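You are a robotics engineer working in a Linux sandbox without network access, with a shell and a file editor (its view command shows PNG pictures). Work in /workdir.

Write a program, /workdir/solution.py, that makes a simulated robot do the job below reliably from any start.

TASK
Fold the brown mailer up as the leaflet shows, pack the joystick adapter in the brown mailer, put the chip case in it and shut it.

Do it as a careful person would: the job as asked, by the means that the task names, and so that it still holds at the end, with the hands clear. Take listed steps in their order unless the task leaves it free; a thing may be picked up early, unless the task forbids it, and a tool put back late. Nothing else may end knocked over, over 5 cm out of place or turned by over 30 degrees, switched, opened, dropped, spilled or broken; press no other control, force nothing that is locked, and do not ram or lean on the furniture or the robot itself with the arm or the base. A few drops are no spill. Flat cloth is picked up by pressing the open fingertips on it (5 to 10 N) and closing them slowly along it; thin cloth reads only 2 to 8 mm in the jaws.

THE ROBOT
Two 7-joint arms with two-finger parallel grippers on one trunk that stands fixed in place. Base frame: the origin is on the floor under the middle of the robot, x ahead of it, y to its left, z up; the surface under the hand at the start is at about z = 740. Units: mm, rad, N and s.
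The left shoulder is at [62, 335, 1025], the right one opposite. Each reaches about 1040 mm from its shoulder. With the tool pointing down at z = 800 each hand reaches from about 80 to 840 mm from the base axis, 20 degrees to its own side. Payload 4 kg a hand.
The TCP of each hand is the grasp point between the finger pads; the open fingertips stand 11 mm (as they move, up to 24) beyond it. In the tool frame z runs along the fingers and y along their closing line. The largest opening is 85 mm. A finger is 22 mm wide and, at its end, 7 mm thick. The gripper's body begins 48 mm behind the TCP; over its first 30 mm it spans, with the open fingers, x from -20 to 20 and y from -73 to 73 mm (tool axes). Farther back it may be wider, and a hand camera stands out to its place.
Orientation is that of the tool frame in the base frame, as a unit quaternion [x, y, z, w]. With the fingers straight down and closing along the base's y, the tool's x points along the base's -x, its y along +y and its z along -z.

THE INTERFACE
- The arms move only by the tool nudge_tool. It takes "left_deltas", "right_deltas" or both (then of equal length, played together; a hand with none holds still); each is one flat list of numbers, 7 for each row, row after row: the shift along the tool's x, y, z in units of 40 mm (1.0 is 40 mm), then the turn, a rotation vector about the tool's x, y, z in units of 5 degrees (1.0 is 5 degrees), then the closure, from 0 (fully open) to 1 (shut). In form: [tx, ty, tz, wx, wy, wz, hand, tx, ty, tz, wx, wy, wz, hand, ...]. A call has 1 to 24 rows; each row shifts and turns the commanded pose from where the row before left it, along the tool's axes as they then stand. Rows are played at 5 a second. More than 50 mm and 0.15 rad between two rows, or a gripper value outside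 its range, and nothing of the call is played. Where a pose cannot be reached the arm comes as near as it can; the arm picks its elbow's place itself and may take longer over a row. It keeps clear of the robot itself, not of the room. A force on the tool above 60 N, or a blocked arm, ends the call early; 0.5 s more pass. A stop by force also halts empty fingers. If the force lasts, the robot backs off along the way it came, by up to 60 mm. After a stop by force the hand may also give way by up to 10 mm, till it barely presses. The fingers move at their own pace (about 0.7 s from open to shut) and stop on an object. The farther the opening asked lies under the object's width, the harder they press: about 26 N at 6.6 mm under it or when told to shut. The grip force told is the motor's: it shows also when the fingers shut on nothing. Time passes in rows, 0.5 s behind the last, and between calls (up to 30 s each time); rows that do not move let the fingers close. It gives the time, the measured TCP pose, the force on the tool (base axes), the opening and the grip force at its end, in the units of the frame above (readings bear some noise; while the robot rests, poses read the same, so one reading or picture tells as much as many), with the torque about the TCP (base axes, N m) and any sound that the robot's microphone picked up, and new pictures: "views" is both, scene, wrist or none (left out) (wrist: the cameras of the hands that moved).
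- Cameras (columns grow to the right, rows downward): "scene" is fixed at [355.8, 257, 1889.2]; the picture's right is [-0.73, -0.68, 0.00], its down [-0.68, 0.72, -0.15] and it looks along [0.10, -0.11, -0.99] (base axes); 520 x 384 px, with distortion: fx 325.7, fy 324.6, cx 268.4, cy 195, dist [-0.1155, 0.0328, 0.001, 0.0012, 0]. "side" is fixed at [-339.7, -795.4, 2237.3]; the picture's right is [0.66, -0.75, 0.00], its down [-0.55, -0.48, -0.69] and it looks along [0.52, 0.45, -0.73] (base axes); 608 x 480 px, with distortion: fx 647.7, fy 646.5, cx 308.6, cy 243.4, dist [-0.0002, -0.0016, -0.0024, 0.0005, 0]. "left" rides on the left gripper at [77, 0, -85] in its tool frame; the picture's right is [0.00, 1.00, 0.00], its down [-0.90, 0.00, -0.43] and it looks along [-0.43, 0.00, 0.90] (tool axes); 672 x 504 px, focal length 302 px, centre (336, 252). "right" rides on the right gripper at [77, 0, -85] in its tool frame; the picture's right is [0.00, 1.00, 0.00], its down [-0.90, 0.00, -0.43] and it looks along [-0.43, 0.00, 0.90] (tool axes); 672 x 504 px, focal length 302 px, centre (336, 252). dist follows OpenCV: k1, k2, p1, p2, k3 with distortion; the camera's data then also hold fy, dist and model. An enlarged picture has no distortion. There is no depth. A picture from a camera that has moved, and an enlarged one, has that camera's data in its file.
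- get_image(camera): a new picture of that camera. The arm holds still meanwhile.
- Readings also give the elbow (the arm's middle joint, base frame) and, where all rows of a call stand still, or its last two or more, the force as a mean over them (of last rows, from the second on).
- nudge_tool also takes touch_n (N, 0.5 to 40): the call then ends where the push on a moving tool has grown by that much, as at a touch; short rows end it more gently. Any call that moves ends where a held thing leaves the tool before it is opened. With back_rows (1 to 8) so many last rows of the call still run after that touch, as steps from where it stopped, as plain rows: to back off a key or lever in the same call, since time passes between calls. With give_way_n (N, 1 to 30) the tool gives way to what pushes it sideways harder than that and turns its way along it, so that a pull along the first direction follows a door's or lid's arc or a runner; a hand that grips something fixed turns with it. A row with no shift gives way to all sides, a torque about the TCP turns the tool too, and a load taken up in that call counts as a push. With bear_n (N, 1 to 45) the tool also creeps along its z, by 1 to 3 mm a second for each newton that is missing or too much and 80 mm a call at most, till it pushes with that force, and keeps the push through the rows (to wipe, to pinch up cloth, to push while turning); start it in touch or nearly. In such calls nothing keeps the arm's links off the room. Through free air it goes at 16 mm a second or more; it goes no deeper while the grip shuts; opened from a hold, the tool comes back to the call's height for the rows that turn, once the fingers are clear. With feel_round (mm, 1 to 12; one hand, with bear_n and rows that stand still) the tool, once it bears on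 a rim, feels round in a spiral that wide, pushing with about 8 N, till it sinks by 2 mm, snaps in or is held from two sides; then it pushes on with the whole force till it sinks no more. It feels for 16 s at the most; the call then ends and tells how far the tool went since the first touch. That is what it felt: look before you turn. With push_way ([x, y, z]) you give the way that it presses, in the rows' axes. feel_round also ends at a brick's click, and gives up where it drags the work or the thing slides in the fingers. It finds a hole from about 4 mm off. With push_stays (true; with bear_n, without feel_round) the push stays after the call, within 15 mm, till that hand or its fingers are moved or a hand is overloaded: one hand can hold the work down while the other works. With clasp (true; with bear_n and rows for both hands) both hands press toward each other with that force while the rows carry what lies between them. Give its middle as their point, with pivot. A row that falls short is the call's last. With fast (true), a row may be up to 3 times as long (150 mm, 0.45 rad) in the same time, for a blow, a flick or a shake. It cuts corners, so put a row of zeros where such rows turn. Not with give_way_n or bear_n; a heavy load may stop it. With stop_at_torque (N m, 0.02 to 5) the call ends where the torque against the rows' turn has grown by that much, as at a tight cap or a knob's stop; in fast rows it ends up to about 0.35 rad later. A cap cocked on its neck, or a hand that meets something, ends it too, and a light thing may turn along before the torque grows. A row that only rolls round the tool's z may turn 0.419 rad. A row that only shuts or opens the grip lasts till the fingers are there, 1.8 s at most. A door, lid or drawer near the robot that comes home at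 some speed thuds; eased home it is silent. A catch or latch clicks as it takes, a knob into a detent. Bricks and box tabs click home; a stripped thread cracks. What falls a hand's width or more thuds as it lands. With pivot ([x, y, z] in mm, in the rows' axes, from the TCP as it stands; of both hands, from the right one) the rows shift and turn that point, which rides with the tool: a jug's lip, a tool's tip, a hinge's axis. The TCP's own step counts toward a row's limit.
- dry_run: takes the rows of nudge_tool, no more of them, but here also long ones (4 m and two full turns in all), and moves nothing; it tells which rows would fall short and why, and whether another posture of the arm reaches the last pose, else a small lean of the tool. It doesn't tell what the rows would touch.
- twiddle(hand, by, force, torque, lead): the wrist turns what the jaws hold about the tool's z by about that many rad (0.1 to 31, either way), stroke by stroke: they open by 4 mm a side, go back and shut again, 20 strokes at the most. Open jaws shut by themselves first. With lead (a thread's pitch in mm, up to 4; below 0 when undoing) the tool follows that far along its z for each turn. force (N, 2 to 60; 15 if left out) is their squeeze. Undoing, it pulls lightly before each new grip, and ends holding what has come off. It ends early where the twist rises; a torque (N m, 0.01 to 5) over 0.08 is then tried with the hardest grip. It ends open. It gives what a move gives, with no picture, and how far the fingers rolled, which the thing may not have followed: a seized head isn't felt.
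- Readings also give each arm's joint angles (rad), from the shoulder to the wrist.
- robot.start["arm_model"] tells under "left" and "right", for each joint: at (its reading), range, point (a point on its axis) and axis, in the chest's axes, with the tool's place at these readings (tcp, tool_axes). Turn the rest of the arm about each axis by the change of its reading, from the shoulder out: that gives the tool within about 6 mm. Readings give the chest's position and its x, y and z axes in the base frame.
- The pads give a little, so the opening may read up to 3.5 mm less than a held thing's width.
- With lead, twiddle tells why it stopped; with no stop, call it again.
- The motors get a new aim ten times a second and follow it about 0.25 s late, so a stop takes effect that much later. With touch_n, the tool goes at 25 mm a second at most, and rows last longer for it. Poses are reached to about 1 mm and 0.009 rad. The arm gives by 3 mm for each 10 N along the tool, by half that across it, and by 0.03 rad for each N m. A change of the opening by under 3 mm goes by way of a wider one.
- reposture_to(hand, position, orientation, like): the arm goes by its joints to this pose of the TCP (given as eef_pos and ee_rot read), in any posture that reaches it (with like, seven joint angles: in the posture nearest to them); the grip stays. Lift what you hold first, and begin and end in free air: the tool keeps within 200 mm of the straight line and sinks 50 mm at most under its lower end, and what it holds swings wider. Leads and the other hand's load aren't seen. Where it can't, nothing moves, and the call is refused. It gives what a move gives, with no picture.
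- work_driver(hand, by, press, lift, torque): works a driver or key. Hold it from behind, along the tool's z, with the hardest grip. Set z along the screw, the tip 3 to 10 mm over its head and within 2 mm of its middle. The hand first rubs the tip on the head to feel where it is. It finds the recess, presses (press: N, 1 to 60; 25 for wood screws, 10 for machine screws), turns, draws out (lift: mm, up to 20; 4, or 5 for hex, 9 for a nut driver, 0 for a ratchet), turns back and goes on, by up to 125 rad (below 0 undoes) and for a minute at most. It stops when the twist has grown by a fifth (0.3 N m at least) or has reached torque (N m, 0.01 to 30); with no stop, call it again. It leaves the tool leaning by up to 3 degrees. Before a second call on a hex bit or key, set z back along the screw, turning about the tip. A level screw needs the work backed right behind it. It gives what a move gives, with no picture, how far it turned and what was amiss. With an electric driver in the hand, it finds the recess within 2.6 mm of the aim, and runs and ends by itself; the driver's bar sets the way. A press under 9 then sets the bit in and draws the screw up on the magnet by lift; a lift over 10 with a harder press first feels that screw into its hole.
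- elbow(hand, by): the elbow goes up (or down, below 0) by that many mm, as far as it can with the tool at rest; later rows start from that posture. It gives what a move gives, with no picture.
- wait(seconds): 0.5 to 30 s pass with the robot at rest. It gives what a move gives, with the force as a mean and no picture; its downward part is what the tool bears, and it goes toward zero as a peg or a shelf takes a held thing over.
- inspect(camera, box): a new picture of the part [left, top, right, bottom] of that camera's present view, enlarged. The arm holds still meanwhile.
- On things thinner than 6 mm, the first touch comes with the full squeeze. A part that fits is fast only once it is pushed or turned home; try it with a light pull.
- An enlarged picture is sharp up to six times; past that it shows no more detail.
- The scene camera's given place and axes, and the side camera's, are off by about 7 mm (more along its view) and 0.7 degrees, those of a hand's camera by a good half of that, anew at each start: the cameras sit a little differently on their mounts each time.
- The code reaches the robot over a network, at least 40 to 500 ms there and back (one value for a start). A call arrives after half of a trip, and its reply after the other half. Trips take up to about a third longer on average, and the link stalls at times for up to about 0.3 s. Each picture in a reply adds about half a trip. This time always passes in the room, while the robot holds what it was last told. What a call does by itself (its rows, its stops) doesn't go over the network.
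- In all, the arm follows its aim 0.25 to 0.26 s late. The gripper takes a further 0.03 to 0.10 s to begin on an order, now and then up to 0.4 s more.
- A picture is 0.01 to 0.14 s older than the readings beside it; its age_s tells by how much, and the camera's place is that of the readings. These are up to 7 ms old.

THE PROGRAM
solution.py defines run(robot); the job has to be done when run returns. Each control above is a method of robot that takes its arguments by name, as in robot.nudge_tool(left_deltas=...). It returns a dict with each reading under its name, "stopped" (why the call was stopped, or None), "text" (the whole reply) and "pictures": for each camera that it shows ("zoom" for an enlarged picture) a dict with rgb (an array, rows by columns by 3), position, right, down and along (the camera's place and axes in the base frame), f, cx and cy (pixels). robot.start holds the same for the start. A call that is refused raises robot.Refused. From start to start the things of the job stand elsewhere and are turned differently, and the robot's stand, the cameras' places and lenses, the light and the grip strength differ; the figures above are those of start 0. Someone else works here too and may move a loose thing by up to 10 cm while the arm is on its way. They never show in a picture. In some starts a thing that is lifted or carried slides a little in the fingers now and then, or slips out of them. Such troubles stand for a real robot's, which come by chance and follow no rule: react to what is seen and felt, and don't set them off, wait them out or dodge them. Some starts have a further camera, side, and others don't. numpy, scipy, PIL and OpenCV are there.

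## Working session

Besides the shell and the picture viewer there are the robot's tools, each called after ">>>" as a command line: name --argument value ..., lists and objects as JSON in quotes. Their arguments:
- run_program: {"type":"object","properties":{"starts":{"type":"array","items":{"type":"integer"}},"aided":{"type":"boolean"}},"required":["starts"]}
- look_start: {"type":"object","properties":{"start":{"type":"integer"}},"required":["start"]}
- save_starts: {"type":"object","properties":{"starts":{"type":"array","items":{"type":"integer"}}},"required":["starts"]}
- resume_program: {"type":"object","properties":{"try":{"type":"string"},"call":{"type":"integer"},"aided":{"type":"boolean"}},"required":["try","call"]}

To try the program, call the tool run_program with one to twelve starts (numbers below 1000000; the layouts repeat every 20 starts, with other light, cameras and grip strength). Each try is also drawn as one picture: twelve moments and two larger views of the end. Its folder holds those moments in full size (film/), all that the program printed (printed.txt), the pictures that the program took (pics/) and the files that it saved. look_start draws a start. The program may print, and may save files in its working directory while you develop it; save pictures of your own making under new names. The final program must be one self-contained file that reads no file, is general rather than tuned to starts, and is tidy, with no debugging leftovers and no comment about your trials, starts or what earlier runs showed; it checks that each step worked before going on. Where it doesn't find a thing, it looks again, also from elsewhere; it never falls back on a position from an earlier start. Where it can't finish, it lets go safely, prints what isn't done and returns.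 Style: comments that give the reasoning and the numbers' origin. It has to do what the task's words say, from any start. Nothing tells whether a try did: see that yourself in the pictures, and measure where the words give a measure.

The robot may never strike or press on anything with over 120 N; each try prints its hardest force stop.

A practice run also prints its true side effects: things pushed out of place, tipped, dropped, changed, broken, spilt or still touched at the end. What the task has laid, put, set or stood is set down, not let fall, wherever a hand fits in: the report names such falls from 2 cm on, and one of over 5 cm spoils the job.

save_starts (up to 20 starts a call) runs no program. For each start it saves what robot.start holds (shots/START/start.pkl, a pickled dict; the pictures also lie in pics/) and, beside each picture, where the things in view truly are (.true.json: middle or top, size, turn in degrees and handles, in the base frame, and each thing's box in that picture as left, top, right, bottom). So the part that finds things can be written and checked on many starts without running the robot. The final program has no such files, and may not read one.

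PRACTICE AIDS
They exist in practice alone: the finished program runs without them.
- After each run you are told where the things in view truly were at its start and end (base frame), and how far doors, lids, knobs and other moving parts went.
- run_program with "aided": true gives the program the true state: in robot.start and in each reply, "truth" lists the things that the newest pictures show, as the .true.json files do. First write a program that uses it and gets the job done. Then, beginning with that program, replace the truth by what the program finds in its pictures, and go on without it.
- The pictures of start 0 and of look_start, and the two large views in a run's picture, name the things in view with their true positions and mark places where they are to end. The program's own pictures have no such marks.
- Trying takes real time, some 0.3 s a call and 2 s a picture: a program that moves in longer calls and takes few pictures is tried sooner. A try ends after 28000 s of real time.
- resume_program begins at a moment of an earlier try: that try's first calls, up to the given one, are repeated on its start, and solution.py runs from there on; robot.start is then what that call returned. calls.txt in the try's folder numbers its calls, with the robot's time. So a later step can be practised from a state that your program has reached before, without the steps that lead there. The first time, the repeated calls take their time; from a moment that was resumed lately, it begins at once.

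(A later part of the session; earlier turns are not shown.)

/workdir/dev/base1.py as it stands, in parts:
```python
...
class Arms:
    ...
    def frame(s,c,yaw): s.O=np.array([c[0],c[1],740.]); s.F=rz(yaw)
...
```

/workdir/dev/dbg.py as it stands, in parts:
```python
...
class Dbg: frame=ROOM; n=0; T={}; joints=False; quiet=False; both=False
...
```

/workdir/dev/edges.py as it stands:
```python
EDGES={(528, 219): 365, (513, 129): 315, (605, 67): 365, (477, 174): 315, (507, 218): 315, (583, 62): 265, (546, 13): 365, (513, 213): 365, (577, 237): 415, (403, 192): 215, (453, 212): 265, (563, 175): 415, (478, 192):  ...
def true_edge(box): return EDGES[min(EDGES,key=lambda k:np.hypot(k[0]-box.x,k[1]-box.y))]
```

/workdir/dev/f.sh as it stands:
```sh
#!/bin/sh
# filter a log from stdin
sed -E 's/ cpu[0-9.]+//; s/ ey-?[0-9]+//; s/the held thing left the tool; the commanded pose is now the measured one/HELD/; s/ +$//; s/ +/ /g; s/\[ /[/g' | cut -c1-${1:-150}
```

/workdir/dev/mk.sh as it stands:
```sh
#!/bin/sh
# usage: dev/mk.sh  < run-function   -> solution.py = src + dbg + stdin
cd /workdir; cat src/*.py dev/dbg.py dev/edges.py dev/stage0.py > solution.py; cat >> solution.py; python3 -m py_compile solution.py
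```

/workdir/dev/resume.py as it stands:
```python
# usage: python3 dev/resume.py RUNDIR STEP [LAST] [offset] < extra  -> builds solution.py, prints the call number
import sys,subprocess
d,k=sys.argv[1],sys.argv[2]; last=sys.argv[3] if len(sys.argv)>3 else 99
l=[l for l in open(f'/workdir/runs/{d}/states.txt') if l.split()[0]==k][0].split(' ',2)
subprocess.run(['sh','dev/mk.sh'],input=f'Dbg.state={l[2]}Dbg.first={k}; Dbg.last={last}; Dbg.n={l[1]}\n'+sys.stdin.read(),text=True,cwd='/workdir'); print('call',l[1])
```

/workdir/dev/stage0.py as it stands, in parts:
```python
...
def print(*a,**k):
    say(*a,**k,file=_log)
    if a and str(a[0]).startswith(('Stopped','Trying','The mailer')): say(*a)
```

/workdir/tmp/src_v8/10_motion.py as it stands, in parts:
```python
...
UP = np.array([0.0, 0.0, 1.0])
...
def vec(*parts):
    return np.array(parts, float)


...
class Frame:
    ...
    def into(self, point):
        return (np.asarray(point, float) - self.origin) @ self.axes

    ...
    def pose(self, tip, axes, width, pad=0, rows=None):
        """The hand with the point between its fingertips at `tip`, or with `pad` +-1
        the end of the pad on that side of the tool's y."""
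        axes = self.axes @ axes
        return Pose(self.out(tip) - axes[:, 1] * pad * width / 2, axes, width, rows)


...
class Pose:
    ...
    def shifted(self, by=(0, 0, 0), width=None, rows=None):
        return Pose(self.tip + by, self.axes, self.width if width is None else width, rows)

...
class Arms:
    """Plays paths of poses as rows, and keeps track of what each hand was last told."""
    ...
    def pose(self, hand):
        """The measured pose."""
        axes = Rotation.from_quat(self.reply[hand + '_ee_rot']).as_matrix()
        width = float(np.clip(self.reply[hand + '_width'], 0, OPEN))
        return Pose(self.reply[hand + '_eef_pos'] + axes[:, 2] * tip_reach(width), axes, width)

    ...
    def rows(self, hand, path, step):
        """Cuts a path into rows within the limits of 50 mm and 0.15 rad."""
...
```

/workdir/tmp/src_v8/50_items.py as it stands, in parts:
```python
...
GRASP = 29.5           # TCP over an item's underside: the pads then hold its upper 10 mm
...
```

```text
truly, at the start (base frame, mm): brown mailer middle [563.0, 175.0, 741.0], turned -88.0 degrees; joystick adapter middle [785.0, 424.0, 748.0], turned 94.0 degrees; brown mailer inside top [567.0, 175.0, 743.0], turned -88.0 degrees; chip case middle [609.0, -160.0, 748.0], turned -170.0 degrees; brown mailer left front ear middle [474.0, 287.0, 741.0], turned to -0.0 degrees (shut 90.0, open 0.0); brown mailer left outer wall middle [559.0, 299.0, 741.0], turned to -0.0 degrees (shut 90.0, open 0.0); brown mailer left wall top middle [558.0, 333.0, 741.0], turned to 0.0 degrees (shut 90.0, open 0.0); brown mailer front wall middle [476.0, 173.0, 741.0], turned to 0.0 degrees (shut 90.0, open 0.0); brown mailer left inner wall middle [557.0, 366.0, 741.0], turned to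 0.0 degrees (shut 90.0, open 0.0); brown mailer left back ear middle [645.0, 292.0, 741.0], turned to 0.0 degrees (shut 90.0, open 0.0); brown mailer right inner wall middle [568.0, -16.0, 741.0], turned to 0.0 degrees (shut 90.0, open 0.0); brown mailer right front ear middle [481.0, 58.0, 741.0], turned to -0.0 degrees (shut 90.0, open 0.0); brown mailer right wall top middle [567.0, 17.0, 741.0], turned to 0.0 degrees (shut 90.0, open 0.0); brown mailer back wall middle [650.0, 178.0, 741.0], turned to -0.0 degrees (shut 90.0, open 0.0); brown mailer right outer wall middle [566.0, 51.0, 741.0], turned to -0.0 degrees (shut 90.0, open 0.0); brown mailer left lid wing middle [733.0, 284.0, 741.0], turned to 0.0 degrees (shut 90.0, open 0.0)
truly, at the end (base frame, mm): brown mailer middle [500.0, -10.0, 741.0], turned 92.0 degrees; joystick adapter middle [501.0, 18.0, 751.0], turned 92.0 degrees; brown mailer inside top [496.0, -10.0, 743.0], turned 92.0 degrees; chip case middle [504.0, -39.0, 751.0], turned 92.0 degrees; brown mailer left wall top middle [503.0, -100.0, 803.0], turned to 81.8 degrees (shut 90.0, open 0.0); brown mailer right wall top middle [498.0, 80.0, 803.0], turned to 81.3 degrees (shut 90.0, open 0.0); brown mailer left front ear middle [535.0, -99.0, 771.0], turned to 89.5 degrees (shut 90.0, open 0.0); brown mailer right front ear middle [529.0, 81.0, 771.0], turned to 89.5 degrees (shut 90.0, open 0.0); brown mailer left outer wall middle [504.0, -104.0, 772.0], turned to 89.6 degrees (shut 90.0, open 0.0); brown mailer right outer wall middle [497.0, 83.0, 772.0], turned to 89.6 degrees (shut 90.0, open 0.0); brown mailer left inner wall middle [503.0, -96.0, 773.0], turned to 97.4 degrees (shut 90.0, open 0.0); brown mailer left lid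 wing middle [503.0, -90.0, 778.0], turned to 95.7 degrees (shut 90.0, open 0.0); brown mailer right inner wall middle [498.0, 76.0, 774.0], turned to 98.0 degrees (shut 90.0, open 0.0); brown mailer right lid wing middle [497.0, 70.0, 778.0], turned to 96.0 degrees (shut 90.0, open 0.0); brown mailer left back ear middle [473.0, -101.0, 770.0], turned to 89.5 degrees (shut 90.0, open 0.0); brown mailer right back ear middle [467.0, 79.0, 770.0], turned to 89.5 degrees (shut 90.0, open 0.0)
truly, parts that move: brown mailer left front ear turns from 90 (shut) to 0 (open) degrees: -0 at the start, -19.7 to 160.4 on the way, 89.5 at the end; brown mailer left outer wall turns from 90 (shut) to 0 (open) degrees: -0 at the start, -0 to 90.4 on the way, 89.6 at the end; brown mailer left wall top turns from 90 (shut) to 0 (open) degrees: 0 at the start, 0 to 98.9 on the way, 81.8 at the end; brown mailer front wall turns from 90 (shut) to 0 (open) degrees: 0 at the start, 0 to 143.6 on the way, 89.1 at the end; brown mailer left inner wall turns from 90 (shut) to 0 (open) degrees: 0 at the start, 0 to 116.8 on the way, 97.4 at the end; brown mailer left back ear turns from 90 (shut) to 0 (open) degrees: 0 at the start, -52.7 to 160.4 on the way, 89.5 at the end; brown mailer right inner wall turns from 90 (shut) to 0 (open) degrees: 0 at the start, 0 to 114.6 on the way, 98 at the end; brown mailer right front ear turns from 90 (shut) to 0 (open) degrees: -0 at the start, -19.7 to 165.1 on the way, 89.5 at the end
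retry 15 shut the lid
The mailer is folded, packed and shut.

start 77: the program ran to its end; ended at 732 s after 346 calls; force stops 0; side effects: none; picture: runs/061_start77/film.png
truly, at the start (base frame, mm): brown mailer middle [551.0, 73.0, 741.0], turned -28.0 degrees; joystick adapter middle [457.0, 336.0, 748.0], turned -22.0 degrees; brown mailer inside top [552.0, 76.0, 743.0], turned -28.0 degrees; chip case middle [443.0, -183.0, 748.0], turned 9.0 degrees; brown mailer left lid wing middle [540.0, 275.0, 741.0], turned to 0.0 degrees (shut 90.0, open 0.0); brown mailer left back ear middle [490.0, 203.0, 741.0], turned to 0.0 degrees (shut 90.0, open 0.0); brown mailer right front ear middle [612.0, -57.0, 741.0], turned to -0.0 degrees (shut 90.0, open 0.0); brown mailer front wall middle [510.0, -4.0, 741.0], turned to 0.0 degrees (shut 90.0, open 0.0); brown mailer left inner wall middle [382.0, 163.0, 741.0], turned to 0.0 degrees (shut 90.0, open 0.0); brown mailer left wall top middle [411.0, 147.0, 741.0], turned to 0.0 degrees (shut 90.0, open 0.0); brown mailer left outer wall middle [441.0, 131.0, 741.0], turned to -0.0 degrees (shut 90.0, open 0.0); brown mailer lid middle [632.0, 225.0, 741.0], turned to -0.0 degrees (shut 90.0, open 0.0); brown mailer back wall middle [592.0, 150.0, 741.0], turned to -0.0 degrees (shut 90.0, open 0.0); brown mailer right outer wall middle [660.0, 15.0, 741.0], turned to -0.0 degrees (shut 90.0, open 0.0); brown mailer tuck flap middle [670.0, 297.0, 741.0], turned to -0.0 degrees (shut 90.0, open 0.0); brown mailer right wall top middle [690.0, -1.0, 741.0], turned to 0.0 degrees (shut 90.0, open 0.0)
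truly, at the end (base frame, mm): brown mailer middle [482.0, -10.0, 741.0], turned 90.0 degrees; joystick adapter middle [485.0, 18.0, 751.0], turned 90.0 degrees; brown mailer inside top [478.0, -10.0, 743.0], turned 90.0 degrees; chip case middle [482.0, -39.0, 751.0], turned -90.0 degrees; brown mailer left wall top middle [482.0, -100.0, 803.0], turned to 80.8 degrees (shut 90.0, open 0.0); brown mailer right wall top middle [483.0, 81.0, 803.0], turned to 80.7 degrees (shut 90.0, open 0.0); brown mailer left front ear middle [514.0, -100.0, 771.0], turned to 89.5 degrees (shut 90.0, open 0.0); brown mailer right front ear middle [514.0, 80.0, 771.0], turned to 89.5 degrees (shut 90.0, open 0.0); brown mailer left outer wall middle [482.0, -103.0, 772.0], turned to 89.6 degrees (shut 90.0, open 0.0); brown mailer right outer wall middle [483.0, 84.0, 772.0], turned to 89.6 degrees (shut 90.0, open 0.0); brown mailer left inner wall middle [482.0, -96.0, 774.0], turned to 98.4 degrees (shut 90.0, open 0.0); brown mailer left lid wing middle [481.0, -92.0, 778.0], turned to 89.3 degrees (shut 90.0, open 0.0); brown mailer right inner wall middle [483.0, 77.0, 774.0], turned to 98.5 degrees (shut 90.0, open 0.0); brown mailer right lid wing middle [482.0, 72.0, 778.0], turned to 90.7 degrees (shut 90.0, open 0.0); brown mailer left back ear middle [451.0, -100.0, 770.0], turned to 89.5 degrees (shut 90.0, open 0.0); brown mailer right back ear middle [452.0, 81.0, 770.0], turned to 89.5 degrees (shut 90.0, open 0.0)
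truly, parts that move: brown mailer left lid wing turns from 90 (shut) to 0 (open) degrees: 0 at the start, 0 to 159.3 on the way, 89.3 at the end; brown mailer left back ear turns from 90 (shut) to 0 (open) degrees: 0 at the start, -50.7 to 159.3 on the way, 89.5 at the end; brown mailer right front ear turns from 90 (shut) to 0 (open) degrees: -0 at the start, -25.7 to 164.9 on the way, 89.5 at the end; brown mailer front wall turns from 90 (shut) to 0 (open) degrees: 0 at the start, 0 to 145.6 on the way, 89.4 at the end; brown mailer left inner wall turns from 90 (shut) to 0 (open) degrees: 0 at the start, 0 to 106.5 on the way, 98.4 at the end; brown mailer left wall top turns from 90 (shut) to 0 (open) degrees: 0 at the start, 0 to 99.1 on the way, 80.8 at the end; brown mailer left outer wall turns from 90 (shut) to 0 (open) degrees: -0 at the start, -0 to 90.4 on the way, 89.6 at the end; brown mailer lid turns from 90 (shut) to 0 (open) degrees: -0 at the start, -29.4 to 91.6 on the way, 91.4 at the end
The mailer is folded, packed and shut.
```

```bash
cd /workdir
for s in 68 71; do echo "--- $s"; awk '/^== 12/,0' runs/061_start$s/log.txt | grep -E "STOP|^@|^==|tuck_in|press_lid|press |steady" | grep -v "~" | sh dev/f.sh 135; done; for s in 60 61 62 63 65 66 67 77; do grep "^@" runs/061_start$s/log.txt | tail -1 | sh dev/f.sh 135; done
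```

```text
--- 68
== 12 fold the tuck flap try 0 #252 497s
@26 493,-129,89.5 s0.88 err[-0.6 -0.6] -0.5 fr=90/90 ba=88/86 li=-15/-12 tu=11
@27 493,-129,89.4 s0.87 err[-1. -0.7] -0.6 fr=90/90 ba=88/86 li=-14/-12 tu=57
== 13 fold in the left wing try 0 #283 544s
@28 493,-129,89.4 s0.79 err[-0.6 -0.8] -0.6 fr=90/90 ba=91/91 li=-15/-15 tu=57 w+=88
== 14 fold in the right wing try 0 #295 565s
@29 493,-7,89.9 s0.86 err[-0.6 0.3] -0.1 fr=90/90 ba=93/91 li=-17/-14 tu=57
@30 492,-7,89.6 s0.82 err[-0.1 0.8] -0.4 fr=90/89 ba=89/91 li=-13/-15 tu=54 w-=88
== 15 shut the lid try 0 #315 603s
@31 493,-8,89.5 s0.85 err[-0.7 0.2] -0.5 fr=90/89 ba=90/91 li=-13/-14 tu=55/55 w+=93/94 w-=86/89
#328 steady 627s l [96.5 0.3 61.5] d[-1.5 0.3 9.1] e1 F[1.6 3.9 16.7] w0.0
#329 press 628s l [96.7 0.1 61.3] d[-1.3 0.1 11. ] e1 F[0.2 3.8 18.5] w0.0
#330 press 629s l [96.8 0. 61.2] d[-1.2 0. 12.3] e1 F[1.9 4.5 20.2] w0.0
#333 STOP ['right_deltas', 'touch_n'] stopped in row 8 (right hand): HELD [-1.0, 1.4, 3.7] [0.3, 0.1, 3.4]
#333 tuck_in 646s r [-31.8 -16.1 79.4] d[-1.8 7.5 7.9] e9 F[0.1 -0.3 3.4] w55.5 in row 8 (right hand): the held thing left the tool; th
@32 493,-9,90.3 s0.94 err[-1. 0.2] 0.3 fr=90/89 ba=91 li=31/31 tu=66/66
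== 15 shut the lid try 1 #346 666s
@33 493,-9,90.3 s0.92 err[-0.8 0.4] 0.3 fr=90/89 ba=91 li=31/31 tu=66/66
#356 steady 681s l [97.5 -0.5 60.9] d[-0.5 -0.5 8.5] e1 F[3.2 5.2 16.7] w0.0
#357 press 682s l [97.5 -0.5 60.8] d[-0.5 -0.5 10.5] e1 F[2.2 3.2 19. ] w0.0
#361 tuck_in 700s r [-30.3 -21.5 74.4] d[-0.3 2.2 2.9] e0 F[-1. 1.9 7.1] w54.0
#362 press_lid 703s r [-30.3 -54. 50.1] d[-0.3 0.1 1.5] e0 F[0.4 2.2 2.1] w81.2
#363 press 704s r [-30.4 -54.4 49.8] d[-0.4 -0.3 4.4] e0 F[-1.3 0.9 6. ] w81.7
#364 press 705s r [-30.4 -54.4 49.6] d[-0.4 -0.4 5.7] e0 F[0. 1.7 7.4] w81.8
#365 press 706s r [-30.3 -54.8 49.1] d[-0.3 -0.7 6.3] e0 F[-1.9 -0.4 11.3] w82.4
#366 press_lid 707s r [-28.3 -64.4 48.6] d[1.7 1.7 5.8] e1 F[0. 5.6 8.9] w82.6
#367 press_lid 714s l [98.4 -2.3 60.2] F[2.3 1.4 16.6] w0.0
#367 press_lid 714s r [-28.4 -64.8 48.5] F[-0.1 5.1 9.3] w82.6
@34 496,-10,91.0 s0.96 err[-1.1 -0.8] 0.0 fr=90/89 ba=91 li=85/91 tu=102/88
--- 71
== 12 fold the tuck flap try 0 #246 499s
@24 497,-129,89.5 s0.88 err[-0.8 0.8] -0.5 fr=90/90 ba=84/86 li=-8/-12 tu=10
@25 497,-129,89.6 s0.79 err[-0.7 0.9] -0.4 fr=90/90 ba=83/86 li=-7/-12 tu=56
== 13 fold in the left wing try 0 #278 549s
@26 497,-128,89.4 s0.87 err[-0.3 0.6] -0.6 fr=90/90 ba=84/89 li=-4/-11 tu=56 w+=88
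== 14 fold in the right wing try 0 #290 571s
@27 496,-8,90.5 s0.96 err[0.2 1.2] 0.5 fr=90/90 ba=88/89 li=-10/-11 tu=56
@28 495,-7,90.5 s0.97 err[0.6 1.8] 0.5 fr=90/90 ba=92/91 li=-12/-11 tu=56 w-=88
== 15 shut the lid try 0 #310 610s
@29 496,-8,90.3 s0.94 err[0.2 1. ] 0.3 fr=90/90 ba=91/91 li=-10/-11 tu=56/56 w+=98/97 w-=94/96
#323 steady 636s l [96.8 -0.5 61. ] d[-1.2 -0.5 8.6] e1 F[0.8 3.3 17.3] w0.0
#324 press 637s l [96.8 -0.5 60.9] d[-1.2 -0.5 10.4] e1 F[2.8 4.8 21.2] w0.0
#327 STOP ['right_deltas', 'touch_n'] stopped in row 3 (right hand): HELD [-1.6, 1.3, 2.1] [0.7, 0.2, 2.8]
#327 tuck_in 652s r [-30.9 -16.1 85.8] d[-0.9 7.5 14.3] e4 F[0.2 -0.7 2.8] w55.4 in row 3 (right hand): the held thing left the tool; t
@30 497,-9,91.7 s0.95 err[-0.1 1.9] -0.3 fr=90/90 ba=92 li=27/28 tu=65/65
== 15 shut the lid try 1 #340 672s
@31 498,-9,91.4 s0.86 err[0.3 0.9] -0.6 fr=90/90 ba=91 li=28/28 tu=64/65
#350 steady 688s l [95.8 -0.3 61.3] d[-2.2 -0.3 8.9] e1 F[1.9 3.6 16.5] w0.0
#351 press 688s l [95.9 -0.5 61.2] d[-2.1 -0.5 11. ] e1 F[2.3 5.2 21.3] w0.0
#355 tuck_in 706s r [-30.1 -21.7 74. ] d[-0.1 1.9 2.5] e1 F[-0.5 0.7 5.3] w56.6
#356 press_lid 709s r [-29.9 -53.6 49.6] d[0.1 0.5 1. ] e0 F[1.1 1.3 5.7] w81.2
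#357 press 710s r [-29.8 -54.1 49.5] d[0.2 -0.1 2.6] e0 F[-1. 2.5 5.8] w81.7
#358 press 711s r [-29.8 -54.1 49.3] d[0.2 -0.1 4.1] e0 F[0.5 1.4 7.2] w81.7
#359 press 712s r [-30.1 -54.3 49.3] d[-0.1 -0.2 5.2] e0 F[-1. 2.1 8.1] w82.1
#360 press_lid 714s r [-29.1 -63.5 48.4] d[0.9 2.6 4.3] e1 F[0.4 4.8 9. ] w82.8
#361 press_lid 720s l [97.5 -3. 60.2] F[2.7 2.1 18. ] w0.0
#361 press_lid 720s r [-29.5 -64.1 48.5] F[0.4 4.3 8.2] w82.3
@32 499,-10,91.8 s0.96 err[0.1 0.7] -0.2 fr=90/89 ba=91 li=86/91 tu=102/88
@32 482,-10,90.1 s0.94 err[0.8 -0.4] 0.1 fr=90/89 ba=92 li=88/91 tu=102/88
@30 480,-9,89.8 s0.97 err[0.4 0.9] -0.2 fr=90/89 ba=92 li=85/91 tu=102/88
@34 482,-11,90.5 s0.97 err[0.2 -0.1] -0.5 fr=90/89 ba=91 li=85/91 tu=102/88
@30 483,-7,89.7 s0.94 err[-0.4 0.3] -0.3 fr=90/89 ba=91 li=85/91 tu=102/88
@29 482,-11,89.8 s0.96 err[-0.7 -1.9] -0.2 fr=90/89 ba=92 li=85/91 tu=102/88
@34 483,-9,90.4 s0.98 err[-0.9 0.5] -0.6 fr=90/89 ba=92 li=85/91 tu=102/88
@32 482,-11,89.7 s0.98 err[-1. -0.8] -0.3 fr=90/89 ba=91 li=85/91 tu=102/88
@33 482,-10,89.7 s0.96 err[-0.4 -0.1] -0.3 fr=90/89 ba=91 li=85/91 tu=102/88
```

```bash
cd /workdir; for d in runs/0{47,52,58,60,61}_start*; do n=$(grep -E "(put_aside|lay_in|grasp|carry|set_down) .*(held thing|slid|thud)" $d/log.txt | sh dev/f.sh 150); [ -n "$n" ] && echo "$(basename $d): $n"; done; echo; grep -l thud runs/0{47,52,58,60,61}_start*/log.txt; echo; for d in runs/0{58,60,61}_start*; do echo -n "$(basename $d | cut -c10-):$(grep -cE '^#[0-9]+ grasp' $d/log.txt) "; done; echo; ls -d runs/046*; grep -n -i -E "slip|left the tool" runs/046_start*/printed.txt runs/046_start*/log.txt 2>/dev/null | cut -c1-220 | head
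```

```text
21:6 24:6 31:6 32:6 33:6 34:6 36:6 37:6 38:6 39:6 41:6 47:6 49:6 50:6 51:8 53:6 54:6 55:6 56:6 57:6 60:6 61:6 62:6 63:6 65:6 66:8 67:6 68:6 71:6 77:6 
runs/046_start0
runs/046_start11
runs/046_start13
runs/046_start5
runs/046_start9
runs/046_start0/log.txt:5:#6 park 16s r [ 451.7 -336.9   59.3] d[11.7 28.1 44.8] e3 F[0.9 0.8 0.5] w0.0 ey-346  stopped in row 8 (right hand): the held thing left the tool; the comma 
runs/046_start0/log.txt:106:#110 roll_side 322s r [-79.9   1.1  32.8] d[1.1 1.1 1.7] e1 F[ 0.6  0.1 -0.5] w29.0 ey-160  stopped in row 8 (right hand): the held thing left the tool; the comma 
runs/046_start5/log.txt:184:#184 shut_lid 492s r [-29.3 -24.  143.6] d[ 0.7 -1.7 40.4] e60 F[-0.6  2.2  1.9] w53.4 ey-144  stopped in row 3 (left hand): the held thing left the tool; the comman 
runs/046_start9/log.txt:133:#132 pick 362s l [544.2 117.   31.3] d[ -2.8  -1.  -29.2] e0 F[0.2 1.1 1.4] w0.0 J4=2.36 ey340  stopped in row 13 (left hand): the held thing left the tool; the comma 
runs/046_start9/log.txt:196:#196 shut_lid 522s r [-29.6 -57.3  65.6] d[  0.4  -1.5 -51.3] e0 F[ 1.  -0.3  0.9] w69.9 ey-254  stopped in row 3 (left hand): the held thing left the tool; the comman 
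runs/046_start9/log.txt:197:#196 shut_lid 522s l [96.4 -1.2 67.6] d[ -0.6  -1.2 -15.3] e1 F[-0.8  0.9  0.8] w50.5 ey168  stopped in row 3 (left hand): the held thing left the tool; the comman 
```

```bash
cd /workdir; cat > dev/slip.py <<'E'
# dev only: rehearses the recovery from a lost load by opening the jaws on the way. SLIPS: caller -> list of spots (box frame u*side, v, height) or path shares
SLIPS={}
_m2=Arms.move
def move2(a,paths,step=40,**kw):
    who_=sys._getframe(1).f_code.co_name
    if kw.get('carrying') and SLIPS.get(who_):
        hand=list(paths)[0]; rows=a.rows(hand,paths[hand],step); what=SLIPS[who_].pop(0)
        if what is not None:
            if who_=='put_aside': k=int(len(rows)*what)
            else:
                s=1 if hand=='left' else -1
                k=int(np.argmin([np.linalg.norm(Dbg.frame.into(r.tcp-GRASP*UP)-vec(s*what[0],what[1],what[2])) for r in rows]))
            _m2(a,{hand:rows[1:k+1]}); say('drop',who_,Dbg.frame.into(a.pose(hand).tcp-GRASP*UP))
            _m2(a,{hand:[a.aim[hand].shifted(width=60,rows=3),a.aim[hand].shifted(width=60,rows=2),a.aim[hand].shifted(width=0,rows=4)]})
            print('DROPPED'); return False
    return _m2(a,paths,step,**kw)
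Arms.move=move2
E
(cat dev/slip.py; echo "SLIPS['put_aside']=[0.4,0.8]; Dbg.last=2") | sh dev/mk.sh; grep -E "^(10|11|12) " runs/061_start61/states.txt | cut -c1-12
```

```text
10 198 {'box
11 221 {'box
12 234 {'box
```

>>> run_program --starts '[61,65]' --aided true

```text
start 61: the program ran to its end; ended at 90 s after 49 calls; force stops 0; side effects: none; picture: runs/062_start61/film.png
truly, at the start (base frame, mm): brown mailer middle [513.0, 129.0, 741.0], turned -81.0 degrees; joystick adapter middle [580.0, 409.0, 748.0], turned -60.0 degrees; brown mailer inside top [517.0, 130.0, 743.0], turned -81.0 degrees; chip case middle [486.0, -200.0, 748.0], turned 114.0 degrees; brown mailer right front ear middle [447.0, 2.0, 741.0], turned to -0.0 degrees (shut 90.0, open 0.0); brown mailer right inner wall middle [544.0, -59.0, 741.0], turned to 0.0 degrees (shut 90.0, open 0.0); brown mailer left inner wall middle [483.0, 318.0, 741.0], turned to 0.0 degrees (shut 90.0, open 0.0); brown mailer right wall top middle [538.0, -26.0, 741.0], turned to 0.0 degrees (shut 90.0, open 0.0); brown mailer right outer wall middle [533.0, 7.0, 741.0], turned to -0.0 degrees (shut 90.0, open 0.0); brown mailer left wall top middle [488.0, 285.0, 741.0], turned to 0.0 degrees (shut 90.0, open 0.0); brown mailer left outer wall middle [493.0, 252.0, 741.0], turned to -0.0 degrees (shut 90.0, open 0.0); brown mailer left back ear middle [579.0, 257.0, 741.0], turned to 0.0 degrees (shut 90.0, open 0.0); brown mailer left front ear middle [410.0, 229.0, 741.0], turned to -0.0 degrees (shut 90.0, open 0.0); brown mailer right back ear middle [616.0, 30.0, 741.0], turned to 0.0 degrees (shut 90.0, open 0.0); brown mailer front wall middle [428.0, 116.0,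 741.0], turned to 0.0 degrees (shut 90.0, open 0.0); brown mailer left lid wing middle [667.0, 260.0, 741.0], turned to 0.0 degrees (shut 90.0, open 0.0)
truly, at the end (base frame, mm): brown mailer middle [489.0, -10.0, 742.0], turned -180.0 degrees; joystick adapter middle [580.0, 409.0, 748.0], turned -60.0 degrees; brown mailer inside top [489.0, -14.0, 743.0], turned -180.0 degrees; chip case middle [377.0, -361.0, 748.0], turned 89.0 degrees; brown mailer front wall middle [488.0, 77.0, 742.0], turned to 0.1 degrees (shut 90.0, open 0.0); brown mailer lid middle [490.0, -183.0, 742.0], turned to 0.0 degrees (shut 90.0, open 0.0); brown mailer tuck flap middle [490.0, -264.0, 742.0], turned to 0.0 degrees (shut 90.0, open 0.0); brown mailer left lid wing middle [594.0, -183.0, 742.0], turned to 0.0 degrees (shut 90.0, open 0.0); brown mailer left front ear middle [603.0, 76.0, 742.0], turned to 0.0 degrees (shut 90.0, open 0.0); brown mailer right lid wing middle [385.0, -184.0, 742.0], turned to 0.0 degrees (shut 90.0, open 0.0); brown mailer right front ear middle [374.0, 75.0, 742.0], turned to 0.0 degrees (shut 90.0, open 0.0); brown mailer back wall middle [489.0, -97.0, 742.0], turned to -0.0 degrees (shut 90.0, open 0.0); brown mailer left back ear middle [604.0, -95.0, 742.0], turned to 0.1 degrees (shut 90.0, open 0.0); brown mailer left outer wall middle [613.0, -10.0, 742.0], turned to 0.0 degrees (shut 90.0, open 0.0); brown mailer right back ear middle [374.0, -96.0, 742.0], turned to 0.2 degrees (shut 90.0, open 0.0); brown mailer right outer wall middle [365.0, -11.0, 741.0], turned to -0.0 degrees (shut 90.0, open 0.0)
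truly, parts that move: brown mailer right front ear turns from 90 (shut) to 0 (open) degrees: -0 at the start, -0 to -0 on the way, 0 at the end; brown mailer right inner wall turns from 90 (shut) to 0 (open) degrees: 0 at the start, 0 to 0 on the way, 0 at the end; brown mailer left inner wall turns from 90 (shut) to 0 (open) degrees: 0 at the start, 0 to 0 on the way, 0 at the end; brown mailer right wall top turns from 90 (shut) to 0 (open) degrees: 0 at the start, 0 to 0.1 on the way, 0.1 at the end; brown mailer right outer wall turns from 90 (shut) to 0 (open) degrees: -0 at the start, -0 to -0 on the way, -0 at the end; brown mailer left wall top turns from 90 (shut) to 0 (open) degrees: 0 at the start, 0 to 0.1 on the way, 0.1 at the end; brown mailer left outer wall turns from 90 (shut) to 0 (open) degrees: -0 at the start, -0 to -0 on the way, 0 at the end; brown mailer left back ear turns from 90 (shut) to 0 (open) degrees: 0 at the start, 0 to 0.1 on the way, 0.1 at the end
drop put_aside [ 299.7 -194.6   22.4]
retry 1 clear the work place
drop put_aside [ 460.  -223.5   20. ]
The mailer is folded, packed and shut.

start 65: the program ran to its end; ended at 103 s after 47 calls; force stops 0; side effects: none; picture: runs/062_start65/film.png
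truly, at the start (base frame, mm): brown mailer middle [583.0, 62.0, 741.0], turned 132.0 degrees; joystick adapter middle [564.0, 288.0, 748.0], turned 157.0 degrees; brown mailer inside top [580.0, 59.0, 743.0], turned 132.0 degrees; chip case middle [329.0, -197.0, 748.0], turned 6.0 degrees; brown mailer left lid wing middle [523.0, -131.0, 741.0], turned to 0.0 degrees (shut 90.0, open 0.0); brown mailer right inner wall middle [456.0, 205.0, 741.0], turned to 0.0 degrees (shut 90.0, open 0.0); brown mailer right wall top middle [478.0, 180.0, 741.0], turned to 0.0 degrees (shut 90.0, open 0.0); brown mailer left back ear middle [596.0, -81.0, 741.0], turned to 0.0 degrees (shut 90.0, open 0.0); brown mailer right outer wall middle [501.0, 155.0, 741.0], turned to -0.0 degrees (shut 90.0, open 0.0); brown mailer right front ear middle [571.0, 205.0, 741.0], turned to -0.0 degrees (shut 90.0, open 0.0); brown mailer lid middle [454.0, -53.0, 741.0], turned to -0.0 degrees (shut 90.0, open 0.0); brown mailer back wall middle [518.0, 4.0, 741.0], turned to -0.0 degrees (shut 90.0, open 0.0); brown mailer tuck flap middle [393.0, -107.0, 741.0], turned to -0.0 degrees (shut 90.0, open 0.0); brown mailer right back ear middle [443.0, 91.0, 741.0], turned to 0.0 degrees (shut 90.0, open 0.0); brown mailer left outer wall middle [666.0, -31.0, 741.0], turned to -0.0 degrees (shut 90.0, open 0.0); brown mailer left wall top middle [688.0, -56.0, 741.0], turned to 0.0 degrees (shut 90.0, open 0.0)
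truly, at the end (base frame, mm): brown mailer middle [451.0, -11.0, 742.0], turned 180.0 degrees; joystick adapter middle [564.0, 288.0, 748.0], turned 157.0 degrees; brown mailer inside top [451.0, -15.0, 743.0], turned 180.0 degrees; chip case middle [343.0, -365.0, 748.0], turned -90.0 degrees; brown mailer front wall middle [451.0, 75.0, 742.0], turned to 0.0 degrees (shut 90.0, open 0.0); brown mailer tuck flap middle [450.0, -265.0, 742.0], turned to 0.0 degrees (shut 90.0, open 0.0); brown mailer lid middle [450.0, -184.0, 741.0], turned to -0.0 degrees (shut 90.0, open 0.0); brown mailer left lid wing middle [554.0, -185.0, 742.0], turned to 0.0 degrees (shut 90.0, open 0.0); brown mailer right lid wing middle [345.0, -184.0, 742.0], turned to 0.0 degrees (shut 90.0, open 0.0); brown mailer left front ear middle [566.0, 74.0, 742.0], turned to 0.1 degrees (shut 90.0, open 0.0); brown mailer right front ear middle [336.0, 75.0, 742.0], turned to 0.2 degrees (shut 90.0, open 0.0); brown mailer back wall middle [450.0, -98.0, 742.0], turned to 0.0 degrees (shut 90.0, open 0.0); brown mailer left outer wall middle [575.0, -12.0, 741.0], turned to -0.0 degrees (shut 90.0, open 0.0); brown mailer right outer wall middle [327.0, -11.0, 741.0], turned to 0.0 degrees (shut 90.0, open 0.0); brown mailer left back ear middle [565.0, -97.0, 742.0], turned to 0.3 degrees (shut 90.0, open 0.0); brown mailer right back ear middle [335.0, -96.0, 742.0], turned to 0.0 degrees (shut 90.0, open 0.0)
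truly, parts that move: brown mailer left lid wing turns from 90 (shut) to 0 (open) degrees: 0 at the start, 0 to 0 on the way, 0 at the end; brown mailer right inner wall turns from 90 (shut) to 0 (open) degrees: 0 at the start, 0 to 0 on the way, 0 at the end; brown mailer right wall top turns from 90 (shut) to 0 (open) degrees: 0 at the start, 0 to 0.1 on the way, 0.1 at the end; brown mailer left back ear turns from 90 (shut) to 0 (open) degrees: 0 at the start, 0 to 0.3 on the way, 0.3 at the end; brown mailer right outer wall turns from 90 (shut) to 0 (open) degrees: -0 at the start, -0 to -0 on the way, 0 at the end; brown mailer right front ear turns from 90 (shut) to 0 (open) degrees: -0 at the start, -0 to 0.2 on the way, 0.2 at the end; brown mailer lid turns from 90 (shut) to 0 (open) degrees: -0 at the start, -0 to -0 on the way, -0 at the end; brown mailer back wall turns from 90 (shut) to 0 (open) degrees: -0 at the start, -0 to -0 on the way, 0 at the end
drop put_aside [-31.9 360.1  21.6]
retry 1 clear the work place
drop put_aside [-132.2  446.6   22.7]
retry 1 clear the work place
The mailer is folded, packed and shut.
```

```bash
cd /workdir; (cat dev/slip.py; echo "SLIPS['lay_in']=[(170,-22,85),None,(24,-20,85)]") | python3 dev/resume.py 061_start61 10 11
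```

```text
call 198
```

>>> resume_program --try "061_start61" --call 198 --aided true

```text
start 61: the program ran to its end; ended at 529 s after 49 calls; force stops 0; side effects: pk chips was dropped, not set down; chip case was let fall 7 cm into its place; picture: runs/063_start61/film.png
truly, at the start (base frame, mm): brown mailer middle [513.0, 129.0, 741.0], turned -81.0 degrees; joystick adapter middle [580.0, 409.0, 748.0], turned -60.0 degrees; brown mailer inside top [517.0, 130.0, 743.0], turned -81.0 degrees; chip case middle [486.0, -200.0, 748.0], turned 114.0 degrees; brown mailer right front ear middle [447.0, 2.0, 741.0], turned to -0.0 degrees (shut 90.0, open 0.0); brown mailer right inner wall middle [544.0, -59.0, 741.0], turned to 0.0 degrees (shut 90.0, open 0.0); brown mailer left inner wall middle [483.0, 318.0, 741.0], turned to 0.0 degrees (shut 90.0, open 0.0); brown mailer right wall top middle [538.0, -26.0, 741.0], turned to 0.0 degrees (shut 90.0, open 0.0); brown mailer right outer wall middle [533.0, 7.0, 741.0], turned to -0.0 degrees (shut 90.0, open 0.0); brown mailer left wall top middle [488.0, 285.0, 741.0], turned to 0.0 degrees (shut 90.0, open 0.0); brown mailer left outer wall middle [493.0, 252.0, 741.0], turned to -0.0 degrees (shut 90.0, open 0.0); brown mailer left back ear middle [579.0, 257.0, 741.0], turned to 0.0 degrees (shut 90.0, open 0.0); brown mailer left front ear middle [410.0, 229.0, 741.0], turned to -0.0 degrees (shut 90.0, open 0.0); brown mailer right back ear middle [616.0, 30.0, 741.0], turned to 0.0 degrees (shut 90.0, open 0.0); brown mailer front wall middle [428.0, 116.0, 741.0], turned to 0.0 degrees (shut 90.0, open 0.0); brown mailer left lid wing middle [667.0, 260.0, 741.0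], turned to 0.0 degrees (shut 90.0, open 0.0)
truly, at the end (base frame, mm): brown mailer middle [480.0, -133.0, 741.0], turned 91.0 degrees; joystick adapter middle [478.0, -105.0, 751.0], turned -89.0 degrees; brown mailer inside top [476.0, -133.0, 743.0], turned 91.0 degrees; chip case middle [495.0, -152.0, 751.0], turned 91.0 degrees; brown mailer right wall top middle [479.0, -43.0, 803.0], turned to 81.4 degrees (shut 90.0, open 0.0); brown mailer left wall top middle [480.0, -224.0, 803.0], turned to 81.4 degrees (shut 90.0, open 0.0); brown mailer right lid wing middle [417.0, -30.0, 858.0], turned to 0.2 degrees (shut 90.0, open 0.0); brown mailer right front ear middle [510.0, -43.0, 771.0], turned to 89.5 degrees (shut 90.0, open 0.0); brown mailer left lid wing middle [419.0, -238.0, 858.0], turned to 0.6 degrees (shut 90.0, open 0.0); brown mailer left front ear middle [512.0, -223.0, 771.0], turned to 89.5 degrees (shut 90.0, open 0.0); brown mailer right outer wall middle [479.0, -40.0, 772.0], turned to 89.6 degrees (shut 90.0, open 0.0); brown mailer left outer wall middle [480.0, -227.0, 772.0], turned to 89.6 degrees (shut 90.0, open 0.0); brown mailer right inner wall middle [479.0, -47.0, 774.0], turned to 97.8 degrees (shut 90.0, open 0.0); brown mailer left inner wall middle [480.0, -220.0, 774.0], turned to 97.8 degrees (shut 90.0, open 0.0); brown mailer right back ear middle [447.0, -44.0, 771.0], turned to 89.5 degrees (shut 90.0, open 0.0); brown mailer left back ear middle [448.0, -224.0, 771.0], turned to 89.5 degrees (shut 90.0, open 0.0)
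truly, parts that move: brown mailer right front ear turns from 90 (shut) to 0 (open) degrees: -0 at the start, -23 to 161.2 on the way, 89.5 at the end; brown mailer right inner wall turns from 90 (shut) to 0 (open) degrees: 0 at the start, 0 to 110.5 on the way, 97.8 at the end; brown mailer left inner wall turns from 90 (shut) to 0 (open) degrees: 0 at the start, 0 to 109.8 on the way, 97.8 at the end; brown mailer right wall top turns from 90 (shut) to 0 (open) degrees: 0 at the start, 0 to 99.4 on the way, 81.4 at the end; brown mailer right outer wall turns from 90 (shut) to 0 (open) degrees: -0 at the start, -0 to 90.4 on the way, 89.6 at the end; brown mailer left wall top turns from 90 (shut) to 0 (open) degrees: 0 at the start, 0 to 99.4 on the way, 81.4 at the end; brown mailer left outer wall turns from 90 (shut) to 0 (open) degrees: -0 at the start, -0 to 90.4 on the way, 89.6 at the end; brown mailer left back ear turns from 90 (shut) to 0 (open) degrees: 0 at the start, -54.8 to 162.2 on the way, 89.5 at the end
drop lay_in [166.3 -23.5  85.8]
retry 10 pack the joystick adapter
drop lay_in [-23.  -18.6  83.2]
The mailer is folded, packed and shut.
```

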